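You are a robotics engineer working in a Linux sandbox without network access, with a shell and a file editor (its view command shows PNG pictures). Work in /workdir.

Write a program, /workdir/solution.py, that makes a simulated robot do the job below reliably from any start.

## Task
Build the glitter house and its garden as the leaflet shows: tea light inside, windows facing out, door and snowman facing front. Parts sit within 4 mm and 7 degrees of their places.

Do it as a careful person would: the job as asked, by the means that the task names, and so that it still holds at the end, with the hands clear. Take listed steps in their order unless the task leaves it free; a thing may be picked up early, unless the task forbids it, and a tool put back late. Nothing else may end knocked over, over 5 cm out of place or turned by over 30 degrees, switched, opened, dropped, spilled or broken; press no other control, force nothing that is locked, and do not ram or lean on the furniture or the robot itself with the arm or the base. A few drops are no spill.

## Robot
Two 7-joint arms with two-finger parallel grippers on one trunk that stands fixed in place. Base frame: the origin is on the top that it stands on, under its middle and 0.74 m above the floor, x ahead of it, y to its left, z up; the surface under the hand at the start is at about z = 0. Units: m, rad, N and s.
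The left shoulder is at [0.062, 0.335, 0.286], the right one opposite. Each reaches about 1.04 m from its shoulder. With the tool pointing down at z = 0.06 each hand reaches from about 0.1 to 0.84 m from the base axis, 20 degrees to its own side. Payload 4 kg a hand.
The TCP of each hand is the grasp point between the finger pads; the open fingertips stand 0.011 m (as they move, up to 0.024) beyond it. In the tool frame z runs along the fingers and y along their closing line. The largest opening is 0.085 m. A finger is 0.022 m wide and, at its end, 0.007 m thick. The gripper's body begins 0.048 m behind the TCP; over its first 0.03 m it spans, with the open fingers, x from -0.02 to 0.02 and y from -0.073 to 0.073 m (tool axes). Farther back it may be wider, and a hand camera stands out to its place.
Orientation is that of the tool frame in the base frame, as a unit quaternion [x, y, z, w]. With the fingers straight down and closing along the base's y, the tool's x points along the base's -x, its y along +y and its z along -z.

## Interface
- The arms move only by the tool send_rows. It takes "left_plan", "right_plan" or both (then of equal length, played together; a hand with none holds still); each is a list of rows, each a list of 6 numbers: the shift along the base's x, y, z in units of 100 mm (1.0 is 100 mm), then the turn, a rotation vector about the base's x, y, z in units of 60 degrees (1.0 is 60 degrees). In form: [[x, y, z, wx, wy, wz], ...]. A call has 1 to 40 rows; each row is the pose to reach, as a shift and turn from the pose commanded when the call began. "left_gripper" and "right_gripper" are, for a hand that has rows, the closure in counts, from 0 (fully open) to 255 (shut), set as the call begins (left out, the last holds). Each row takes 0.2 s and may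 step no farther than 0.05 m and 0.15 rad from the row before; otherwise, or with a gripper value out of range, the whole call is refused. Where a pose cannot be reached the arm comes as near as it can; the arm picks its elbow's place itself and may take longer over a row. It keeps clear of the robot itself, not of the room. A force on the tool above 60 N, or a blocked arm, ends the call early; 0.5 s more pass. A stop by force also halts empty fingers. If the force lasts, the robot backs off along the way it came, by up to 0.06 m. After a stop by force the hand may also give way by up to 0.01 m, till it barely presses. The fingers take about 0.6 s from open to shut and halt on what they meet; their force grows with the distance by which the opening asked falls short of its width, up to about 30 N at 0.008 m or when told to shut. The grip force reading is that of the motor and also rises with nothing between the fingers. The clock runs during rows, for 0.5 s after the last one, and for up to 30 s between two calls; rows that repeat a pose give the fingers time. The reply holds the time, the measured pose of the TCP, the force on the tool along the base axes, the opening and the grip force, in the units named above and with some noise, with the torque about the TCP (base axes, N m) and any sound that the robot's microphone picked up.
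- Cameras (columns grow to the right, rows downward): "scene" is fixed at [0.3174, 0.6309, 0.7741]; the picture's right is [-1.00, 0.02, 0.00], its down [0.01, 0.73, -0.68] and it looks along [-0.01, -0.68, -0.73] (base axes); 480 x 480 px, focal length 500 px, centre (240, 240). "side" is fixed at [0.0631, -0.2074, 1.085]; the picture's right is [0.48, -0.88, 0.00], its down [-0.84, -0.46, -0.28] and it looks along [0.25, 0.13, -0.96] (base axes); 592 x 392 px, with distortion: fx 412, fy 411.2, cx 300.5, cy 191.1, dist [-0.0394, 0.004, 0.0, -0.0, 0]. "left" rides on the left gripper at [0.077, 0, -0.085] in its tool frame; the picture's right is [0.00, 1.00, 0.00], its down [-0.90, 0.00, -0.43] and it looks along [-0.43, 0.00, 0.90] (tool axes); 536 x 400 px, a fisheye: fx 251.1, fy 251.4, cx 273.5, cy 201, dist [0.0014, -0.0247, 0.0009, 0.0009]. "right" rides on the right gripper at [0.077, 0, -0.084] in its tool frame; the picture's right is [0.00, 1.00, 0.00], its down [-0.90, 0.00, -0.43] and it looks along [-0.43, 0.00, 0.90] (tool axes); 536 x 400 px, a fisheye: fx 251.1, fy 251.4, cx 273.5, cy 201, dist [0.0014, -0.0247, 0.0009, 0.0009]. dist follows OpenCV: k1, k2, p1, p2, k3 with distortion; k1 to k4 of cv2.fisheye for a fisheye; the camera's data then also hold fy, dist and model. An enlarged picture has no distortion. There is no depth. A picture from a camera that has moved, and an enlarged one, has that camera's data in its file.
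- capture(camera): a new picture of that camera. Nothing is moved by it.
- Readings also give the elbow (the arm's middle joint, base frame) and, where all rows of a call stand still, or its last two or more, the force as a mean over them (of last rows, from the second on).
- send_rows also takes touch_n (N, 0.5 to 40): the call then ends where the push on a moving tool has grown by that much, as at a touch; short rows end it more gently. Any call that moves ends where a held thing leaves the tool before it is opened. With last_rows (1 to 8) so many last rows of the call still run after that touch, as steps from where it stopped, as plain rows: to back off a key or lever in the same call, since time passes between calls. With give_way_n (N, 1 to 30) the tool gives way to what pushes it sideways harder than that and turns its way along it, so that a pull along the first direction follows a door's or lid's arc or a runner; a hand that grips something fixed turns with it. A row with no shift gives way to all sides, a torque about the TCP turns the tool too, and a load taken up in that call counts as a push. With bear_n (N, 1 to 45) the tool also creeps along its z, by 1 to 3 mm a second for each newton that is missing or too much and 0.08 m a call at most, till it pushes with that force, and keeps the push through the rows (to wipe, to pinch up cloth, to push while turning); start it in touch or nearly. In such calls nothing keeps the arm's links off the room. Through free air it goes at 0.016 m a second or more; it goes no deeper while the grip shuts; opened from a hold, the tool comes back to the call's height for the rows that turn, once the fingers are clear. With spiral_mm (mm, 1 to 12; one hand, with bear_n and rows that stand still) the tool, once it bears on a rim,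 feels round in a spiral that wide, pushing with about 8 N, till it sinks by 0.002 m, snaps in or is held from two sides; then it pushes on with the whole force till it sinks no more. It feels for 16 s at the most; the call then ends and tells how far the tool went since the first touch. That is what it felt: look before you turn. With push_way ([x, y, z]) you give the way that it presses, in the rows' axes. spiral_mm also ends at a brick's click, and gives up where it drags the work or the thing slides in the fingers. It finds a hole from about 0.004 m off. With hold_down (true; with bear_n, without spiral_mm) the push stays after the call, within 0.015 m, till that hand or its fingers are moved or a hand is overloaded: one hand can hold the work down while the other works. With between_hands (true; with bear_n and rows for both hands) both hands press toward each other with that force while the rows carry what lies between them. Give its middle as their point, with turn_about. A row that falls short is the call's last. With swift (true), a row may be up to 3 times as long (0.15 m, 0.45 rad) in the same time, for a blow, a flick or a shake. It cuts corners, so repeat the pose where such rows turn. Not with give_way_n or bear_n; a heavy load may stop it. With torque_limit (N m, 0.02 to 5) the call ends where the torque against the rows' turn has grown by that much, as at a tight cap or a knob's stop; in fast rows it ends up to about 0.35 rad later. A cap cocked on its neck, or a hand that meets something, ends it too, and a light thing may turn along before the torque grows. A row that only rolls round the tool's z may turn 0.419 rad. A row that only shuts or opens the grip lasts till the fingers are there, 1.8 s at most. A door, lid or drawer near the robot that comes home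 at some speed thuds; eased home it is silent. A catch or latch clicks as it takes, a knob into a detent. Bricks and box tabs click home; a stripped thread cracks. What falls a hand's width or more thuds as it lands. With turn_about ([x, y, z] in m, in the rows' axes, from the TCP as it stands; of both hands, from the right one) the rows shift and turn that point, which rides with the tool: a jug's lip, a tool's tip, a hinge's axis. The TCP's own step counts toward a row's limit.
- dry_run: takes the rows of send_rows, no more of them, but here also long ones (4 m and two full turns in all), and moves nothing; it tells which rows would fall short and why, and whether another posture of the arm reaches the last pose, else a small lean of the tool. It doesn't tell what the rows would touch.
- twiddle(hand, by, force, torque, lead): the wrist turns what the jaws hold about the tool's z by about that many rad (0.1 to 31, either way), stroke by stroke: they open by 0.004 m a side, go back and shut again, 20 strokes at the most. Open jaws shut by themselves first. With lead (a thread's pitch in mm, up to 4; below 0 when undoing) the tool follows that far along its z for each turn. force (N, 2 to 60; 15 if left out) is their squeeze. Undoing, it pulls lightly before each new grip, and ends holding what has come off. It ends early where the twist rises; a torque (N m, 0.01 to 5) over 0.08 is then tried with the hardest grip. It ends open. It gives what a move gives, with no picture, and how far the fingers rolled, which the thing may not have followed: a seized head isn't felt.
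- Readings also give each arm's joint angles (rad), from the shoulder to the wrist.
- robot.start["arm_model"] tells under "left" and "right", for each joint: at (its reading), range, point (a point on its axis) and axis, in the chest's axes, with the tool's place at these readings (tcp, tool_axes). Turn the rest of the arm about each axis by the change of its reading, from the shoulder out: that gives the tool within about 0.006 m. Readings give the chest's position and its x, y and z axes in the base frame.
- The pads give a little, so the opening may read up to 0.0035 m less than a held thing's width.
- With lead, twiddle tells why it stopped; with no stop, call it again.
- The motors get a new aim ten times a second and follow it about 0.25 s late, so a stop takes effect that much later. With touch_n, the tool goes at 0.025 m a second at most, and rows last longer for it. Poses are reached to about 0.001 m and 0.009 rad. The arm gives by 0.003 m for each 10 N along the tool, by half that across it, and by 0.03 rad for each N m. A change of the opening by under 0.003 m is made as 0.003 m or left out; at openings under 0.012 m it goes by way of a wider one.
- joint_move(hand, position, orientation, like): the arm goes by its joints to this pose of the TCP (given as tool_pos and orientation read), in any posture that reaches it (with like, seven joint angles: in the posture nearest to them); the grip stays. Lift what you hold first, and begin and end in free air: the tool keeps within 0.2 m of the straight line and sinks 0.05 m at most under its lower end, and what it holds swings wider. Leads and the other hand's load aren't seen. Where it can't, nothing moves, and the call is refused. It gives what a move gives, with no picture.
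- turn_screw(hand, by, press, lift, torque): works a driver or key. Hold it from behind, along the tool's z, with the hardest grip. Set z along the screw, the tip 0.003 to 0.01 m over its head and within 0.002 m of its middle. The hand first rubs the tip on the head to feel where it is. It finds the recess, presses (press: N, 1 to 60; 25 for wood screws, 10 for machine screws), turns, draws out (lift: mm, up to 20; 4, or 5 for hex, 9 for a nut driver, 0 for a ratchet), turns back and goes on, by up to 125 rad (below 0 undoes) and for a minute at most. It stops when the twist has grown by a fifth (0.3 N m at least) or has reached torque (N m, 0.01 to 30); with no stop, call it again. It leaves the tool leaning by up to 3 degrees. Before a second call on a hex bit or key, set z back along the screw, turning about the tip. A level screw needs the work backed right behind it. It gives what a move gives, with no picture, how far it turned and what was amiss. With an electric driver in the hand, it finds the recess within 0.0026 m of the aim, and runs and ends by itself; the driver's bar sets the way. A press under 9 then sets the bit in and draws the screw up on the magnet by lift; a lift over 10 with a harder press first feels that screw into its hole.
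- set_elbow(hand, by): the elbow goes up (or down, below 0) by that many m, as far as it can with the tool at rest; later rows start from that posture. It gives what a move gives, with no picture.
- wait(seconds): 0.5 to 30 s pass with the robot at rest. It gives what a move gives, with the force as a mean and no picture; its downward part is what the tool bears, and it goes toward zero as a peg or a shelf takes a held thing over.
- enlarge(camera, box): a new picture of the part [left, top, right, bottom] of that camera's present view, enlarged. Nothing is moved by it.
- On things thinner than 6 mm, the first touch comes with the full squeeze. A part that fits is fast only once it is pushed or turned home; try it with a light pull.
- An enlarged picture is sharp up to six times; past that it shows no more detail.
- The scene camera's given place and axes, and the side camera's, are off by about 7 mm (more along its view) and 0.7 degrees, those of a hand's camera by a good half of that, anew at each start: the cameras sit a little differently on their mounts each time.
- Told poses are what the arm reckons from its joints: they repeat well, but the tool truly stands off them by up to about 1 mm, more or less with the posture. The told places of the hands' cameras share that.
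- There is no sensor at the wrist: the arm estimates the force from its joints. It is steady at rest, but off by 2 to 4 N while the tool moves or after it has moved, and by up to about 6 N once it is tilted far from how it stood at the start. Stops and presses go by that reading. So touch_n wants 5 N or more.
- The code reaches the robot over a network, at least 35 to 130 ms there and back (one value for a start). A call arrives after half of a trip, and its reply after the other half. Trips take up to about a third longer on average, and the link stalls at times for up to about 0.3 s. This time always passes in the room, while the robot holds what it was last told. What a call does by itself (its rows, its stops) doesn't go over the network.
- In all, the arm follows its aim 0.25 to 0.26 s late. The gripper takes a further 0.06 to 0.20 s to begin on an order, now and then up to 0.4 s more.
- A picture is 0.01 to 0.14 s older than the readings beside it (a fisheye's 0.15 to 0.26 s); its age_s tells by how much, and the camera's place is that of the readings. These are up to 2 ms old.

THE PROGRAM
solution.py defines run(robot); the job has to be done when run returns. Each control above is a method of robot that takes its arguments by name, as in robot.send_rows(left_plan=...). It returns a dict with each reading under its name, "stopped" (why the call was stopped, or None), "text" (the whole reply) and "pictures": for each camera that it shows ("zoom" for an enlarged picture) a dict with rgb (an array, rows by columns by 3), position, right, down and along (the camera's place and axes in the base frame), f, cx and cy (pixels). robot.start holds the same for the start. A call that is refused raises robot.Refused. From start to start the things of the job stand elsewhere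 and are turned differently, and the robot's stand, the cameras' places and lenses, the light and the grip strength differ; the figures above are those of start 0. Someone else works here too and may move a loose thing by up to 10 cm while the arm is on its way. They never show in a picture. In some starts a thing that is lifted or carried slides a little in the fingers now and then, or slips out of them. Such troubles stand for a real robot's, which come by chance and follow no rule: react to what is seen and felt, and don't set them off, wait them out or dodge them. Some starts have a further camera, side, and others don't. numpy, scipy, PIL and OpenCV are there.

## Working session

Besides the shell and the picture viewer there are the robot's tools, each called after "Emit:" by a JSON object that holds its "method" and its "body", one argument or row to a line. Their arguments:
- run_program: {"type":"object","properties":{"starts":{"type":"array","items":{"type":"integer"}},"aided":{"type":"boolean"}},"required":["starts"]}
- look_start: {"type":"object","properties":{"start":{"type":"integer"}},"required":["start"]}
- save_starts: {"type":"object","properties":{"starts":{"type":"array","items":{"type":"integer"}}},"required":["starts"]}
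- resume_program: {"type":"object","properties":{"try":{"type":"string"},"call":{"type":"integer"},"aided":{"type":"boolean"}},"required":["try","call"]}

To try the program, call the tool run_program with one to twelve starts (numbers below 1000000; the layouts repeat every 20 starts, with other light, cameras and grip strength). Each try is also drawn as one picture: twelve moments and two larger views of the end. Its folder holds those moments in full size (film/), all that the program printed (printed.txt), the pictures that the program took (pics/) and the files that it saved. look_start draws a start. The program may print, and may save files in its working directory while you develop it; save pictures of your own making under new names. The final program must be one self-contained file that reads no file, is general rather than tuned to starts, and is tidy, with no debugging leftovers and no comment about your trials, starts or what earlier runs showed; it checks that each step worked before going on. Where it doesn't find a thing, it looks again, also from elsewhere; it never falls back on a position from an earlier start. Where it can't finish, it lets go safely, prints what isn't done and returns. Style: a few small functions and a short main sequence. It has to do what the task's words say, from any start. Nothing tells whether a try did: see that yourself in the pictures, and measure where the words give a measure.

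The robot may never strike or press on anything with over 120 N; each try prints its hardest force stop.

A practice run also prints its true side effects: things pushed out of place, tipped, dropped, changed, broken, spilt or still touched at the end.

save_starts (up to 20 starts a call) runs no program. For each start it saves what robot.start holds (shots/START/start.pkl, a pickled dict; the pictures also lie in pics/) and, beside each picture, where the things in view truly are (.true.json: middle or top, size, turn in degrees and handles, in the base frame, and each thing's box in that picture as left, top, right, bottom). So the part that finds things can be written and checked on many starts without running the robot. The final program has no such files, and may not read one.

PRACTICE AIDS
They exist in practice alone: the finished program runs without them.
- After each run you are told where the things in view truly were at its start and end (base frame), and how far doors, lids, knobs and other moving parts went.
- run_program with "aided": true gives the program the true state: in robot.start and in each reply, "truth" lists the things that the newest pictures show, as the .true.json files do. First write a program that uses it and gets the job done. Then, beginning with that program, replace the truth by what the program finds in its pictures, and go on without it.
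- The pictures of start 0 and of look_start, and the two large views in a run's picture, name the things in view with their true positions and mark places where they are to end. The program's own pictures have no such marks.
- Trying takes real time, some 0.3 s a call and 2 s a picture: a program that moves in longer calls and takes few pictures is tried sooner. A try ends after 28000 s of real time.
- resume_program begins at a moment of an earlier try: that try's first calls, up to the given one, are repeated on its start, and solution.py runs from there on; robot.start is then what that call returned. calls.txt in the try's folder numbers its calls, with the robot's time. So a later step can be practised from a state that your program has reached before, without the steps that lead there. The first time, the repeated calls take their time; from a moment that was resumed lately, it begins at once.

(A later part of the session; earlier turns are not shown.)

```bash
cd /workdir; wc -l src/*.py; ls dev; cat src/c_vision.py
```

```text
  236 src/a_geometry.py
  228 src/b_models.py
  366 src/c_vision.py
  173 src/d_robot.py
   67 src/e_routes.py
  227 src/f_finding.py
  120 src/g_planning.py
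  204 src/h_building.py
 1621 total
all.sh
build.py
catch.py
draw.py
e1.py
e2.py
e3.py
ed.py
evalm.py
exam.py
exp1.py
exp2.py
exp3.py
exp4.py
exp5.py
exp6.py
exp7.py
exp_common.py
f_head.py
f_roof.py
fake.py
fakeall.sh
fitp.py
hook.py
hook_roof.py
kit_truth.py
lg.sh
lib0.py
lt.sh
m1.py
m_base.py
mktruth.py
pads.py
pads2.py
plan_at.py
r2.py
r3.py
rect.py
rectb.py
relerr.py
resid.py
resume.py
sheet.py
snap.py
sol.py
surv.py
t1.py
t2.py
t3.py
t4.py
t5.py
t6.py
t7.py
t8.py
t_calib.py
t_exam.py
t_survey.py
t_tray.py
tries.py
truth.py
truth013.pkl
vars.py
z.py
z2.py

# ---------------------------------------------------------------- seeing

# For each colour: log(R/G) and log(B/G) under white light, their spreads, and the range of its brightness against the base's.
COLOURS = np.float32([
    (0.04, -0.05, 0.09, 0.12, 0.36, 9),     # white
    (0.09, -0.10, 0.14, 0.14, 0.30, 9),     # cream
    (0.22, -0.19, 0.21, 0.11, 0.20, 9),     # beige
    (1.10, -0.08, 0.47, 0.22, 0.05, 9),     # red
    (0.58, -0.25, 0.19, 0.18, 0.05, 0.6),   # brick
    (-0.27, -0.58, 0.36, 0.25, 0.03, 9),    # green
    (-0.42, -0.18, 0.32, 0.16, 0.03, 9),    # teal
    (0.05, -0.04, 0.14, 0.17, 0.01, 0.42),  # black
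    (0.27, -0.70, 0.16, 0.25, 0.30, 9),     # amber
    (0.65, -0.85, 0.17, 0.30, 0.08, 9),     # orange
    (0.39, -0.55, 0.17, 0.17, 0.05, 0.42),  # brown
    (0.24, -0.36, 0.12, 0.16, 0.15, 9),     # wood
    (0.34, -0.40, 0.12, 0.17, 0.05, 9),     # rack
    (0.01, 0.00, 0.12, 0.13, 0.01, 0.60),   # slot
    (0.07, -0.06, 0.16, 0.20, 0.01, 9),     # robot
    (0.19, -0.30, 0.10, 0.15, 0.05, 9),     # unknown, mostly the table
])
SKEW = 25.0  # how far the boards, the leaflet and the tray may be turned from facing the robot


def likeness(rgb, colour):
    """How well white-balanced pixels fit a colour, from 0 to 1."""
    u, v, u_spread, v_spread, darkest, brightest = np.moveaxis(COLOURS[colour], -1, 0)
    r, g, b = np.moveaxis(np.log(rgb + 0.03), -1, 0)
    light = np.log(rgb @ np.float32([1, 1, 1]) / 3 + 1e-3)
    beyond = np.maximum(0, np.maximum(np.log(darkest) - light, light - np.log(brightest)))
    return np.exp(-0.5 * (((r - g - u) / u_spread) ** 2 + ((b - g - v) / v_spread) ** 2) ** 2 - 0.5 * (beyond / 0.15) ** 2)


class View:
    """An enlarged picture, the pose of its camera (T), which rides on a hand (local), and the robot's parts that may show in it."""

    def __init__(self, picture, arm, robot_parts=()):
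        self.told, self.mount = arm.T, inv(arm.T) @ camera_pose(picture)
        self.local, self.arm, self.robot_parts = arm.T @ arm.correction, arm, list(robot_parts)
        self.raw, self.f, self.centre = picture["rgb"], picture["f"], np.array([picture["cx"], picture["cy"]])
        self.size = np.array(self.raw.shape[1::-1])

    T = property(lambda self: self.local @ self.mount)

    def rgb(self, blur):
        return cv2.GaussianBlur(self.raw.astype(np.float32), (0, 0), blur) / np.float32(self.arm.white)

    def project(self, points):
        local = moved(inv(self.T), points)
        return local[..., :2] / np.maximum(local[..., 2:], 1e-3) * self.f + self.centre

    def rays(self, pixels):
        return unit(np.column_stack([(pixels - self.centre) / self.f, np.ones(len(pixels))]) @ self.T[:3, :3].T)

    def shows(self, pixels, border=0):
        return ((pixels >= border) & (pixels <= self.size - 1 - border)).all(-1)

    def scale(self, point):
        """Pixels to a mm at a point."""
        return self.f / norm(point - self.T[:3, 3])


def camera_pose(picture):
    axes = Rotation.from_matrix(np.column_stack([picture[k] for k in ("right", "down", "along")]))
    return frame(np.array(picture["position"]) * 1000, axes.as_matrix())


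def visible_edges(view, thing, scene, most):
    """Points on the thing's edges that should show in the view, their normals in the picture, and the colours on both sides."""
    eye, rows = view.T[:3, 3], thing.shape.edges
    to_eye = moved(inv(thing.T), eye) - rows[:, :3]
    first, second = (np.sum(rows[:, k:k + 3] * to_eye, axis=1) > 0 for k in (6, 9))
    rows = rows[(first != second) | (first & (np.sum(rows[:, 6:9] * rows[:, 9:], axis=1) < 0.7))]
    rows = rows[view.shows(view.project(moved(thing.T, rows[:, :3])), 6)]
    rows = rows[np.random.default_rng(0).permutation(len(rows))[:most]]
    points = moved(thing.T, rows[:, :3])
    pixels = view.project(points)
    normals = unit(view.project(moved(thing.T, rows[:, :3] + 0.1 * rows[:, 3:6])) - pixels)[:, ::-1] * (1, -1)
    rays = view.rays(np.vstack([pixels, pixels - 1.5 * normals, pixels + 1.5 * normals]))
    reach, colour, facing = (np.split(a, 3) for a in cast(eye, rays, [*scene, *view.robot_parts]))
    distance = norm(points - eye, axis=1)
    apart = np.abs(np.minimum(reach[1], 1e4) - np.minimum(reach[2], 1e4)) > 8
    keep = (reach[0] > distance - 0.8) & ((colour[1] != colour[2]) | (np.sum(facing[1] * facing[2], axis=1) < 0.7) | apart)
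    for side in (1, 2):
        keep &= (colour[side] != ROBOT) | (reach[side] > distance + 5)
    return rows[keep, :3], pixels[keep], normals[keep], colour[1][keep], colour[2][keep]


def match_edges(view, thing, scene, window, most=800):
    """Looks up to window mm across each visible edge for the step in the picture that fits its colours."""
    points, pixels, normals, before, after = visible_edges(view, thing, scene, most)
    if not len(points):
        return points, pixels, normals, np.zeros(0)
    span = max(2.0, window * view.scale(thing.middle()))
    step = max(0.5, span / 24)
    side = int(np.ceil(max(2.5, 2 * step) / step))
    offsets = np.arange(-np.ceil(span / step) - side, np.ceil(span / step) + side + 1) * step
    grid = (pixels[:, None] + normals[:, None] * offsets[:, None]).astype(np.float32)
    profile = cv2.remap(view.rgb(max(0.9, step)), grid[..., 0], grid[..., 1], cv2.INTER_CUBIC, borderMode=cv2.BORDER_REPLICATE)
    profile = np.maximum(profile, 0)
    slope = norm(np.gradient(profile, axis=1), axis=2)
    a, b = profile[:, :-2 * side], profile[:, 2 * side:]
    contrast = norm(a - b, axis=2) / (norm(a + b, axis=2) / 2 + 0.1)
    fits = np.ones_like(contrast)
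    for here, own, other in ((a, before, after), (b, after, before)):
        fits *= np.where((own >= ROBOT)[:, None], 1 - 0.6 * likeness(here, other[:, None]), 0.25 + 0.75 * likeness(here, own[:, None]))
    left, mid, right = slope[:, side - 1:-side - 1], slope[:, side:-side], slope[:, side + 1:1 - side]
    quality = contrast / (contrast + 0.12) * fits * ((mid >= left) & (mid > right))
    best = (quality * np.exp(-0.5 * (offsets[side:-side] / span) ** 2)).argmax(1)
    k = np.arange(len(points)), best
    fine = (right[k] - left[k]) / np.maximum(2 * (2 * mid[k] - left[k] - right[k]), 1e-9)
    found = offsets[side + best] + np.clip(fine, -0.5, 0.5) * step
    return points, pixels + normals * found[:, None], normals, quality[k]


def refine(views, free, scene, windows=(5, 2.5, 1.2, 0.6), loose=()):
    """Moves things, and loose cameras, till the edges of the models lie on those of the pictures.

    free: pairs of a thing and how far it may be off along and about its own axes; loose: the same for groups of views.
    Returns for each thing the share of its edges that were found where the model has them.
    """
    groups = [([thing], spread) for thing, spread in free] + list(loose)
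    starts = [[member.local for member in members] for members, _ in groups]
    spread = np.concatenate([s for _, s in groups]).astype(float)
    active, x = np.flatnonzero(spread), np.zeros(len(spread))
    scene = list(scene) + [thing for thing, _ in free if thing not in scene]

    def misfit(x):
        for k, (members, _) in enumerate(groups):
            change = nudge(x[6 * k:6 * k + 6])
            for member, start in zip(members, starts[k]):
                member.local = start @ change
        return np.concatenate([np.sum((v.project(moved(t.T, p)) - m) * n, axis=1) for v, t, (p, m, n, _) in matches])

    for window in (*windows, windows[-1]):
        matches = [(v, t, match_edges(v, t, scene, window)) for v in views for t, _ in free]
        quality = np.concatenate([m[3] for _, _, m in matches])
        scale = np.concatenate([np.full(len(m[3]), v.scale(t.middle())) for v, t, m in matches])
        error = misfit(x)
        jacobian = np.column_stack([(misfit(x + 1e-3 * np.eye(len(x))[k]) - error) / 1e-3 for k in active])
        step = np.zeros(len(active))
        for share in (1, 0.5, 0.35, 0.25, 0.25):
            tolerance = np.maximum(0.5, share * window * scale)
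            weight = quality / (1 + ((error + jacobian @ step) / tolerance) ** 2) ** 2 / (tolerance + 1.5) ** 2
            step = -np.linalg.solve(jacobian.T * weight @ jacobian + np.diag(spread[active] ** -2),
                                    jacobian.T @ (weight * error) + x[active] / spread[active] ** 2)
        x[active] += step
        error = misfit(x)
    found = (np.abs(error) < np.maximum(1.0, 0.45 * scale)) & (quality > 0.1)
    owner = np.concatenate([np.full(len(m[3]), [t for t, _ in free].index(t)) for _, t, m in matches])
    return [found[owner == k].sum() / (np.sum(owner == k) + 8) for k in range(len(free))]


def in_sight(thing, eye, scene, most=400):
    """Points on the thing's faces, their colours, and how squarely each is seen from the eye (0 if it is hidden)."""
    shape = thing.shape
    chances = 1 / np.bincount(shape.colours)[shape.colours]
    chosen = np.random.default_rng(0).choice(len(chances), most, p=chances / chances.sum())
    points, normals = moved(thing.T, shape.faces[chosen, :3]), shape.faces[chosen, 3:] @ thing.T[:3, :3].T
    rays = unit(points - eye)
    free = cast(eye, rays, scene)[0] > norm(points - eye, axis=1) - 0.01
    return points, shape.colours[chosen], free * np.maximum(0, -np.sum(normals * rays, axis=1))


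def colour_at(view, points, colours, within=0.0):
    """How well the picture shows these colours at these points, or within some mm of them."""
    pixels = view.project(points)
    around = pixels + np.array([(0, 0), (1, 0), (0, 1), (-1, 0), (0, -1)])[:, None] * within * view.scale(points[0])
    u, v = np.moveaxis(np.round(np.clip(around, 0, view.size - 1)).astype(int), -1, 0)
    return likeness(view.rgb(0.7)[v, u], colours).max(0) * view.shows(pixels)


def colour_fit(thing, views, scene):
    """How well the worst of the thing's colours shows where it should."""
    found, seen = np.zeros((2, len(COLOURS)))
    for view in views:
        points, colours, weights = in_sight(thing, view.T[:3, 3], scene + view.robot_parts)
        np.add.at(found, colours, weights * colour_at(view, points, colours, 1.0))
        np.add.at(seen, colours, weights)
    return min(found[seen > 12] / seen[seen > 12], default=0)


def turn_to_nose(head, views, scene):
    """Turns the head about its axis to where its nose shows, or else is hidden. Tells whether that was a large turn."""
    turns = np.arange(-180, 180)
    points = moved(head.T @ pose(yaw=90), lathe([(r, NOSE_HEIGHT) for r in (11.5, 13, 14.5)], len(turns)))
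    votes = np.zeros(len(points))
    for view in views:
        eye = view.T[:3, 3]
        reach, colour, _ = cast(eye, unit(points - eye), scene + view.robot_parts)
        votes += ((reach > norm(points - eye, axis=1)) | (colour == ORANGE)) * (colour_at(view, points, ORANGE) - 0.2)
    best = turns[np.argmax(gaussian_filter1d(votes.reshape(3, -1).sum(0), 6, mode="wrap") - np.abs(turns) / 1000)]
    head.T = head.T @ pose(yaw=best)
    return abs(best) > 5


def fit(views, free, scene, *options):
    """As refine, but it also finds the nose if the last of the things has one."""
    shares, thing = refine(views, free, scene, *options), free[-1][0]
    if ORANGE in thing.shape.colours and turn_to_nose(thing, views, scene):
        shares = refine(views, free, scene, *options)
    return shares


def track(views, free, scene, loose=()):
    """Follows things over a short way, or else a longer one. Returns one that does not show there, if there is one."""
    members = [thing for thing, _ in free] + views
    before = [member.local for member in members]
    for windows in ((5, 3, 2, 1.5, 1, 0.8), (15, 10, 6, 3, 1.5, 1, 0.8)):
        shares = fit(views, free, scene, windows, loose)
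        missed = next((thing for (thing, _), share in zip(free, shares) if share < 0.42 and not thing.faint), None)
        if not missed:
            break
        for member, local in zip(members, before):
            member.local = local
    return missed


class Evidence:
    """Tells how much better a thing at some pose would explain the colours in the views than the rest of the scene does."""

    def __init__(self, thing, views, scene, ruled_out=()):
        self.middle, self.ruled_out = thing.shape.middle, ruled_out
        self.blocks = [t for t in scene + trunk() if t is not thing and t.name in ("leaflet", "tray", "trunk")]
        members = [thing] + [t for t in scene if t.rides_on(thing)]
        self.others = [t for t in scene if t not in members]
        places = [np.eye(4) if t is thing else t.pose_on(thing) for t in members]
        rows = np.vstack([np.column_stack([moved(T, t.shape.faces[:, :3]), t.shape.faces[:, 3:] @ T[:3, :3].T, t.shape.colours,
                                           np.full(len(t.shape.faces), t.shape.spacing ** 2)]) for t, T in zip(members, places)])
        often = np.sqrt(np.bincount(rows[:, 6].astype(int), rows[:, 7]))[rows[:, 6].astype(int)] / rows[:, 7]
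        often[rows[:, 6] == RACK] *= 3
        rows = rows[np.random.default_rng(0).choice(len(rows), 1000, p=1 / often / np.sum(1 / often))]
        self.points, self.normals = rows[:, :3].astype(np.float32), rows[:, 3:6].astype(np.float32)
        self.size = norm(self.points, axis=1).max()
        self.palette, self.colours = np.unique(rows[:, 6].astype(int), return_inverse=True)
        self.maps = [(view, *self.study(view)) for view in views]

    def study(self, view):
        width, height = view.size // 4
        pixels = np.mgrid[:height, :width][::-1].reshape(2, -1).T * 4 + 1.5
        reach, colour, _ = cast(view.T[:3, 3], view.rays(pixels), self.others + view.robot_parts)
        colour = cv2.resize(colour.reshape(height, width).astype(np.uint8), view.size.tolist(), interpolation=cv2.INTER_NEAREST)
        rgb = view.rgb(0.7)
        table = rgb[(colour == UNKNOWN) & (likeness(rgb, UNKNOWN) > 0.02)][::10] + 0.03
        if len(table) > 3000:
            rgb *= np.exp([COLOURS[UNKNOWN, 0], 0, COLOURS[UNKNOWN, 1]]) / np.median(table / table[:, 1:2], axis=0)
        known = np.maximum(*(likeness(rgb, spread(colour, np.ones((5, 5)))) for spread in (cv2.erode, cv2.dilate)))
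        own = np.array([likeness(rgb, c) for c in self.palette])
        return reach.reshape(height, width), own - np.maximum(known, 0.5 * (1 - own))

    def hints(self, rng):
        """Places about where the views show the thing's colours, and the rest of the scene does not account for them."""
        places = [np.zeros((0, 2))]
        for view, reach, gain in self.maps:
            for colour in gain:
                v, u = rng.permutation(np.argwhere(colour > 0.5))[:300].T
                rays, eye = view.rays(np.column_stack([u, v])), view.T[:3, 3]
                distance = np.minimum(reach[v // 4, u // 4], eye[2] / np.maximum(-rays[:, 2], 0.01)) - rng.uniform(0, self.size, len(u))
                places.append(eye[:2] + rays[:, :2] * distance[:, None] + rng.normal(size=(len(u), 2)) * self.size / 5)
        return np.vstack(places)

    def weigh(self, poses, count=1000):
        """For each pose: the evidence summed over the views, and the most that it could be."""
        R, origin = poses[:, :3, :3].astype(np.float32), poses[:, None, :3, 3].astype(np.float32)
        points, normals = self.points[:count] @ R.transpose(0, 2, 1) + origin, self.normals[:count] @ R.transpose(0, 2, 1)
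        total, most = np.zeros((2, len(poses)))
        for view, reach, gain in self.maps:
            near = np.flatnonzero(view.shows(view.project(poses[:, :3, 3]), -self.size * view.scale(poses[:, :3, 3].mean(0)) - 40))
            pixels = view.project(points[near])
            n, m = np.nonzero(view.shows(pixels, 1))
            (u, v), n = (pixels[n, m].T + 0.5).astype(int), near[n]
            to_eye = view.T[:3, 3] - points[n, m]
            distance = norm(to_eye, axis=1)
            area = np.maximum(0, np.sum(normals[n, m] * to_eye, axis=1) / distance) * (distance < reach[v // 4, u // 4] + 2) / count
            total += np.bincount(n, area * gain[self.colours[m], v, u], len(poses))
            most += np.bincount(n, area, len(poses))
        return total, most + 0.03

    def score(self, poses, count=1000):
        total, most = self.weigh(poses, count)
        middles = poses[:, :3, :3] @ self.middle + poses[:, :3, 3]
        barred = [*(norm(middles - place, axis=1) < 25 for place in self.ruled_out),
                  *(t.shape.solids[0].distance(moved(inv(t.T), middles)) < 8 for t in self.blocks)]
        return total / np.sqrt(most + 0.3) - np.any(barred, axis=0)

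    def agreement(self, T):
        return np.divide(*self.weigh(T[None]))[0]


def set_down(shape, rotations, places, scene):
    """Poses that put the shape's middle over the places, resting on the table or on a board."""
    poses = np.tile(np.eye(4), (len(places), 1, 1))
    poses[:, :3, :3], poses[:, :2, 3] = rotations, places - (rotations @ shape.middle)[:, :2]
    points = shape.outline @ rotations.transpose(0, 2, 1) + poses[:, None, :3, 3]
    floor = np.zeros(points.shape[:2])
    for board in (t for t in scene if t.name in BOARDS):
        size = board.shape.solids[0].corners.max(0)
        floor[(np.abs(moved(inv(board.T), points)[..., :2]) < size[:2] - 3).all(-1)] = size[2]
    poses[:, 2, 3] = (floor - points[..., 2]).max(1)
    return poses


def varied_best(poses, scores, shape, count):
    """Indices of the best poses, with no more than a few of them alike in place and attitude."""
    order = np.argsort(-scores)
    cells = np.round(np.column_stack([(poses[:, :2, :3] @ shape.middle + poses[:, :2, 3]) / 60, poses[:, 2, 2] * 1.4]))
    taken = Counter()
    ranks = [taken.update([cell]) or taken[cell] for cell in map(tuple, cells[order])]
    return order[np.argsort(np.array(ranks) > 3 + count / 15, kind="stable")[:count]]


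def search(thing, evidence, low, high):
    """The poses that fit the evidence best, with the thing's middle between the corners low and high."""
    rng, shape, standing = np.random.default_rng(0), thing.shape, thing.rests is None
    below = [] if standing else evidence.others

    def attitudes(n):
        yaws, spins = rng.uniform(-1, 1, (2, n))
        tilts, rolls = np.zeros((2, n)) if standing else np.array(thing.rests)[rng.integers(len(thing.rests), size=n)].T
        return Rotation.from_euler("ZXZ", np.column_stack([yaws * (SKEW if standing else 180) - 90, tilts, spins * rolls]), True).as_matrix()

    count, hints = int(np.clip(np.prod(np.subtract(high, low)), 4000, 24000)), evidence.hints(rng)
    hints = hints[((hints > low) & (hints < high)).all(1)]
    places = rng.uniform(low, high, (count, 2))
    if len(hints) and not standing:
        places[count // 3:] = rng.choice(hints, count - count // 3)
    poses = set_down(shape, attitudes(len(places)), places, below)
    scores = evidence.score(poses, 30 + 30 * standing)
    for parents, children, step, count in ((300, 12, 1, 60), (100, 25, 0.7, 100), (50, 30, 0.5, 150), (24, 30, 0.35, 200),
                                           (16, 30, 0.2, 300), (12, 30, 0.12, 400), (12, 30, 0.06, 400)):
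        poses = np.repeat(poses[varied_best(poses, scores, shape, parents)], children, axis=0)
        vary = (np.arange(len(poses)) % children > 0)[:, None] * step
        turns = rng.normal(size=(len(poses), 3)) * vary * ((0, 0, 9) if standing else (8, 8, 25))
        rotations = Rotation.from_rotvec(turns, degrees=True).as_matrix() @ poses[:, :3, :3]
        anew = (rng.random(len(poses)) < vary[:, 0] - 0.4) | standing & (rotations[:, 1, 0] > -np.cos(np.radians(SKEW)))
        rotations[anew] = attitudes(anew.sum())
        places = (poses[:, :2, :3] @ shape.middle + poses[:, :2, 3]) + rng.normal(size=(len(poses), 2)) * vary * (4 + shape.radius / 8)
        poses = set_down(shape, rotations, np.clip(places, low, high), below)
        scores = evidence.score(poses, count * (1 + standing))
        best = scores.reshape(-1, children).argmax(1) + np.arange(0, len(poses), children)
        poses, scores = poses[best], scores[best]
    poses = np.array([*poses, *(T for T in thing.slots() if np.array_equal(np.clip(T[:2, 3], low, high), T[:2, 3]))])
    return poses[np.argsort(-evidence.score(poses))]


def distinct(poses, shape):
    """The poses that differ from all before them."""
    marks = poses[:, :3, :3] @ (shape.middle + 10 * UP) + poses[:, :3, 3]
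    return [T for k, T in enumerate(poses) if not k or norm(marks[:k] - marks[k], axis=1).min() > 3]


def balance_white(arm, views, base=None):
    """Takes a camera's white from the base's top or, while that is unknown, from the coolest of its bright pixels."""
    pixels, samples = np.mgrid[:530:6, :530:6].reshape(2, -1).T, []
    for view in views:
        shown = pixels
        if base:
            _, colour, normal = cast(view.T[:3, 3], view.rays(pixels), [base, *view.robot_parts])
            shown = pixels[(colour == WHITE) & (normal[:, 2] > 0.9)]
        samples.append(view.raw[shown[:, 1], shown[:, 0]].astype(float))
    samples = np.vstack(samples)
    if not base:
        samples = samples[samples.min(1) >= np.percentile(samples.min(1), 90)]
        samples = samples[samples[:, 2] / samples[:, 0] >= np.median(samples[:, 2] / samples[:, 0])]
    arm.white = np.median(samples, axis=0)
```

```bash
cd /workdir; cat src/h_building.py
```

```text
# ---------------------------------------------------------------- building

DITHER = [(0, 0), (0, 1), (0, -1), (1.2, 0), (-1.2, 0)]  # where to try in turn while a part catches on the rim of its slot


class Builder(Cell):
    """Takes the parts to their seats."""

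    def free_spots(self, part):
        """Places on the table between the arms, the roomiest first."""
        others = [t for t in self.scene + trunk() if t is not part]
        return sorted(itertools.product(range(130, 500, 30), range(-240, 241, 40)), key=lambda spot: 0.2 * spot[0] + 0.1 * abs(spot[1])
                      - min(t.shape.distance(part.shape, inv(t.T) @ pose(*spot, 20), 90) for t in others))

    def stopovers(self, part):
        """Supports, and seats on them, from which a part can be gripped anew."""
        if part.rack:
            yield part.rack, part.rack_slots
            return
        spots = self.free_spots(part)[:2]
        for tilt, _ in part.rests[:1 + part.rolls]:
            turns = np.array([pose(yaw=yaw, roll=tilt) @ pose(yaw=90) @ inv(part.level()) for yaw in range(0, 360, 30)])[:, :3, :3]
            yield self.table, [T for spot in spots for T in set_down(part.shape, turns, np.tile(spot, (len(turns), 1)), [])]

    def carry(self, arm, goal, gap=None):
        if not self.travel(arm, goal, gap):
            raise Trouble("there is no clear way")

    def pick(self, part, plan):
        """Takes a part from where it rests, or from the other hand."""
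        arm, grip, giver = plan.arm, plan.grip, plan.giver and plan.giver.arm
        way = self.hand(arm, grip.width + PLAY).retreat(part.T @ grip.T)
        self.carry(arm, shifted(part.T @ grip.T, way * BACK_OFF), grip.width + PLAY)
        self.check(part, [self.view(a, part.middle(), part.shape.radius + 25) for a in (arm, giver) if a])
        goal = (part.T if giver else part.straightened()) @ grip.T @ pose(z=grip.dip)
        arm.glide(shifted(goal, way * (BACK_OFF - 15)), 46)
        arm.glide(goal, 10)
        arm.width = grip.width
        if not arm.holds():
            self.let_go(arm)
            raise Lost(part)
        part.put(arm.T @ inv(grip.T @ pose(z=grip.dip)), arm)
        if giver:
            self.let_go(giver)
            self.park(giver)
        arm.glide(shifted(arm.T, LIFT * UP), 6)

    def let_go(self, arm):
        arm.fingers(arm.width + PLAY)
        arm.glide(shifted(arm.T, self.hand(arm).retreat(arm.T) * BACK_OFF))

    def measure(self, part, plan):
        """Fits the part, and what it is to sit on, to what both hands see."""
        focus = (part.middle() + moved(plan.support.T @ plan.seat, part.shape.middle) + part.T[:3, 3]) / 3
        radius = 0.8 * (part.shape.radius + norm(part.middle() - focus) + 30)
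        views = [self.view(arm, focus, radius) for arm in (plan.arm, self.other(plan.arm))]
        free = [(t, (0.5, 0.5, 0.5, 2, 2, 0.5) if t.carrier else (2, 2, 1, 0.1, 0.1, 1))
                for t in (plan.support.carrier, plan.support) if t not in (None, self.table)]
        closing = np.round(np.abs(plan.grip.T[:3, 1]))
        free.append((part, np.r_[4 - 4 * closing, 5 * closing] if part.carrier is plan.arm and not part.rolls else part.freedom))
        missed = track(views, free, self.scene, [(views[:1], WOBBLE), (views[1:], WOBBLE * 1.5)])
        if missed:
            raise Lost(missed)

    def aim(self, part, plan, height):
        """Holds the part over its seat, by eye. Returns the plan with the grip as it truly is."""
        arm = plan.arm
        for _ in range(3):
            self.measure(part, plan)
            plan = plan._replace(grip=plan.grip._replace(T=inv(part.local)))
            goal, end = hand_pose(plan, height), hand_pose(plan)
            if turn_between(arm.T, goal) > 20 or arm.strain(end) > 1.1 or Hand(arm, arm.gap, self.obstacles(arm, self.other(arm))).clearance(end, 0) < -1:
                raise Trouble("it has shifted too far in the hand")
            if norm(moved(goal @ part.local, part.shape.outline) - moved(part.T, part.shape.outline), axis=1).max() < 3:
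                break
            arm.glide(goal, 6)
        return plan

    def lower(self, part, plan, height, way):
        """Takes the part from a height over its seat down a way, given as offsets from the seat, and tries again where it catches."""
        arm = plan.arm
        for aside in DITHER:
            plan = self.aim(part, plan, height)
            seat = plan.seat @ pose(*aside)
            stations = [arm.T, *(plan.support.T @ frame(seat[:3, 3]) @ step @ frame((0, 0, 0), seat[:3, :3]) @ plan.grip.T for step in (pose(z=height), *way))]
            arm.follow([T for a, b in zip(stations, stations[1:]) for T in arm.line(a, b, 4)], touch_n=15)
            if not arm.holds():
                raise Lost(part)
            self.measure(part, plan)
            if (inv(plan.support.T) @ part.T - plan.seat - way[-1])[2, 3] < 2.3:
                return
            arm.glide(stations[1], 6)
        raise Trouble("it catches on its way in")

    def place(self, part, plan):
        arm = plan.arm
        plan = plan._replace(grip=plan.grip._replace(T=inv(part.local)))
        hover = hover_height(plan, part, self.obstacles(arm))
        self.carry(arm, hand_pose(plan, hover + BACK_OFF))
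        if plan.support is not self.table:
            board = plan.support.carrier or plan.support
            self.check(board, [self.view(arm, hand_pose(plan)[:3, 3], 120)])
        high = arm.T
        try:
            arm.glide(hand_pose(plan, hover + 25), 15)
            hands = [Thing("hand", hand_shape(round(arm.gap)), hand_pose(plan, height)) for height in (0, hover)]
            watcher = self.face(Thing(part.name, part.shape, plan.support.T @ plan.seat), [self.other(arm)],
                                part.watched_from[-1:], hands + arm.parts()[1:], arm.T[:3, 1])
            part.watched_from.append(watcher.camera())
            heights = [hover, *(h for h in part.pauses if h < hover - 10)]
            for height, target in zip(heights, heights[1:]):
                self.lower(part, plan, height, [pose(z=target)])
            self.lower(part, plan, heights[-1], part.way_in * (plan.support is not self.table) + [pose(z=-0.3)])
        except Trouble:
            arm.follow(arm.line(arm.T, shifted(arm.T, UP * (high - arm.T)[2, 3]), 6))
            raise
        part.put(part.T)
        self.let_go(arm)
        self.measure(part, plan)
        part.settle()

    def move(self, part):
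        """Takes a part to its seat, or a step toward that. Tells whether there was a way."""
        self.park(*self.arms)
        plan = Planner(self, part).choose()
        if plan and plan.giver:
            if part.carrier is not plan.giver.arm:
                self.pick(part, plan.giver)
            self.carry(plan.giver.arm, hand_pose(plan.giver))
        if plan:
            if part.carrier is not plan.arm:
                self.pick(part, plan)
            self.place(part, plan)
        return bool(plan)

    def install(self, part):
        """Brings a part to its seat, and tries again where a step fails."""
        for _ in range(10):
            try:
                if part.carrier in self.arms and not part.carrier.holds():
                    part.put(shifted(part.T, UP * (20 - part.middle()[2])))
                    self.lost = part
                if self.lost and self.lost.carrier not in self.arms:
                    self.find_again(self.lost)
                self.lost = None
                if part.carrier is part.support:
                    return
                if not self.move(part):
                    raise Stuck(f"there is no way to grip the {part.name}")
            except Lost as missing:
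                self.lost = missing.args[0]
            except Trouble as trouble:
                print(f"{part.name}: {trouble}")
        raise Stuck(f"the {part.name} does not get to its place")

    def inspect(self):
        """Looks the finished model over from three sides, and closely at what seems amiss. Tells whether all is in place."""
        views = []
        for _ in range(3):
            views.append(self.look_at(self.base, 0, views))
        if track(views, [(self.base, self.base.freedom)], self.scene, [([view], WOBBLE) for view in views[1:]]):
            self.find_again(self.base)
            return False
        for part in self.parts:
            seat = part.local
            if sum(len(visible_edges(view, part, self.scene, 500)[0]) for view in views) > 60:
                if track(views, [(part, part.freedom)], self.scene) or not part.settle():
                    part.put(part.support.T @ seat)
                    if not self.examine(part) or not part.settle():
                        self.find_again(part)
        return all(part.carrier is part.support for part in self.parts)

    def finish(self, arm):
        """Lays down what a hand still holds, and takes it out of the way."""
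        part = self.load(arm)
        if part:
            self.carry(arm, shifted(arm.T, np.r_[self.free_spots(part)[0], part.shape.radius + 20] - part.middle()))
            arm.follow(arm.line(arm.T, shifted(arm.T, -UP * self.hand(arm).lowest(arm.T)), 4), touch_n=8)
            part.put(part.T)
            self.let_go(arm)
        self.park(arm)


def run(robot):
    builder = Builder(robot)
    try:
        builder.survey()
        for _ in range(3):
            for part in builder.parts:
                builder.install(part)
            if builder.inspect():
                break
        else:
            raise Stuck("the parts do not stay in their places")
    except (Trouble, Stuck) as trouble:
        missing = [part.name for part in builder.parts if part.carrier is not part.support or part is builder.lost]
        print(f"Stopped, as {trouble}. Not in place: {', '.join(missing)}.")
    for arm in builder.arms:
        try:
            builder.finish(arm)
        except Trouble as trouble:
            print(f"The {arm.side} hand is not clear, as {trouble}.")
```

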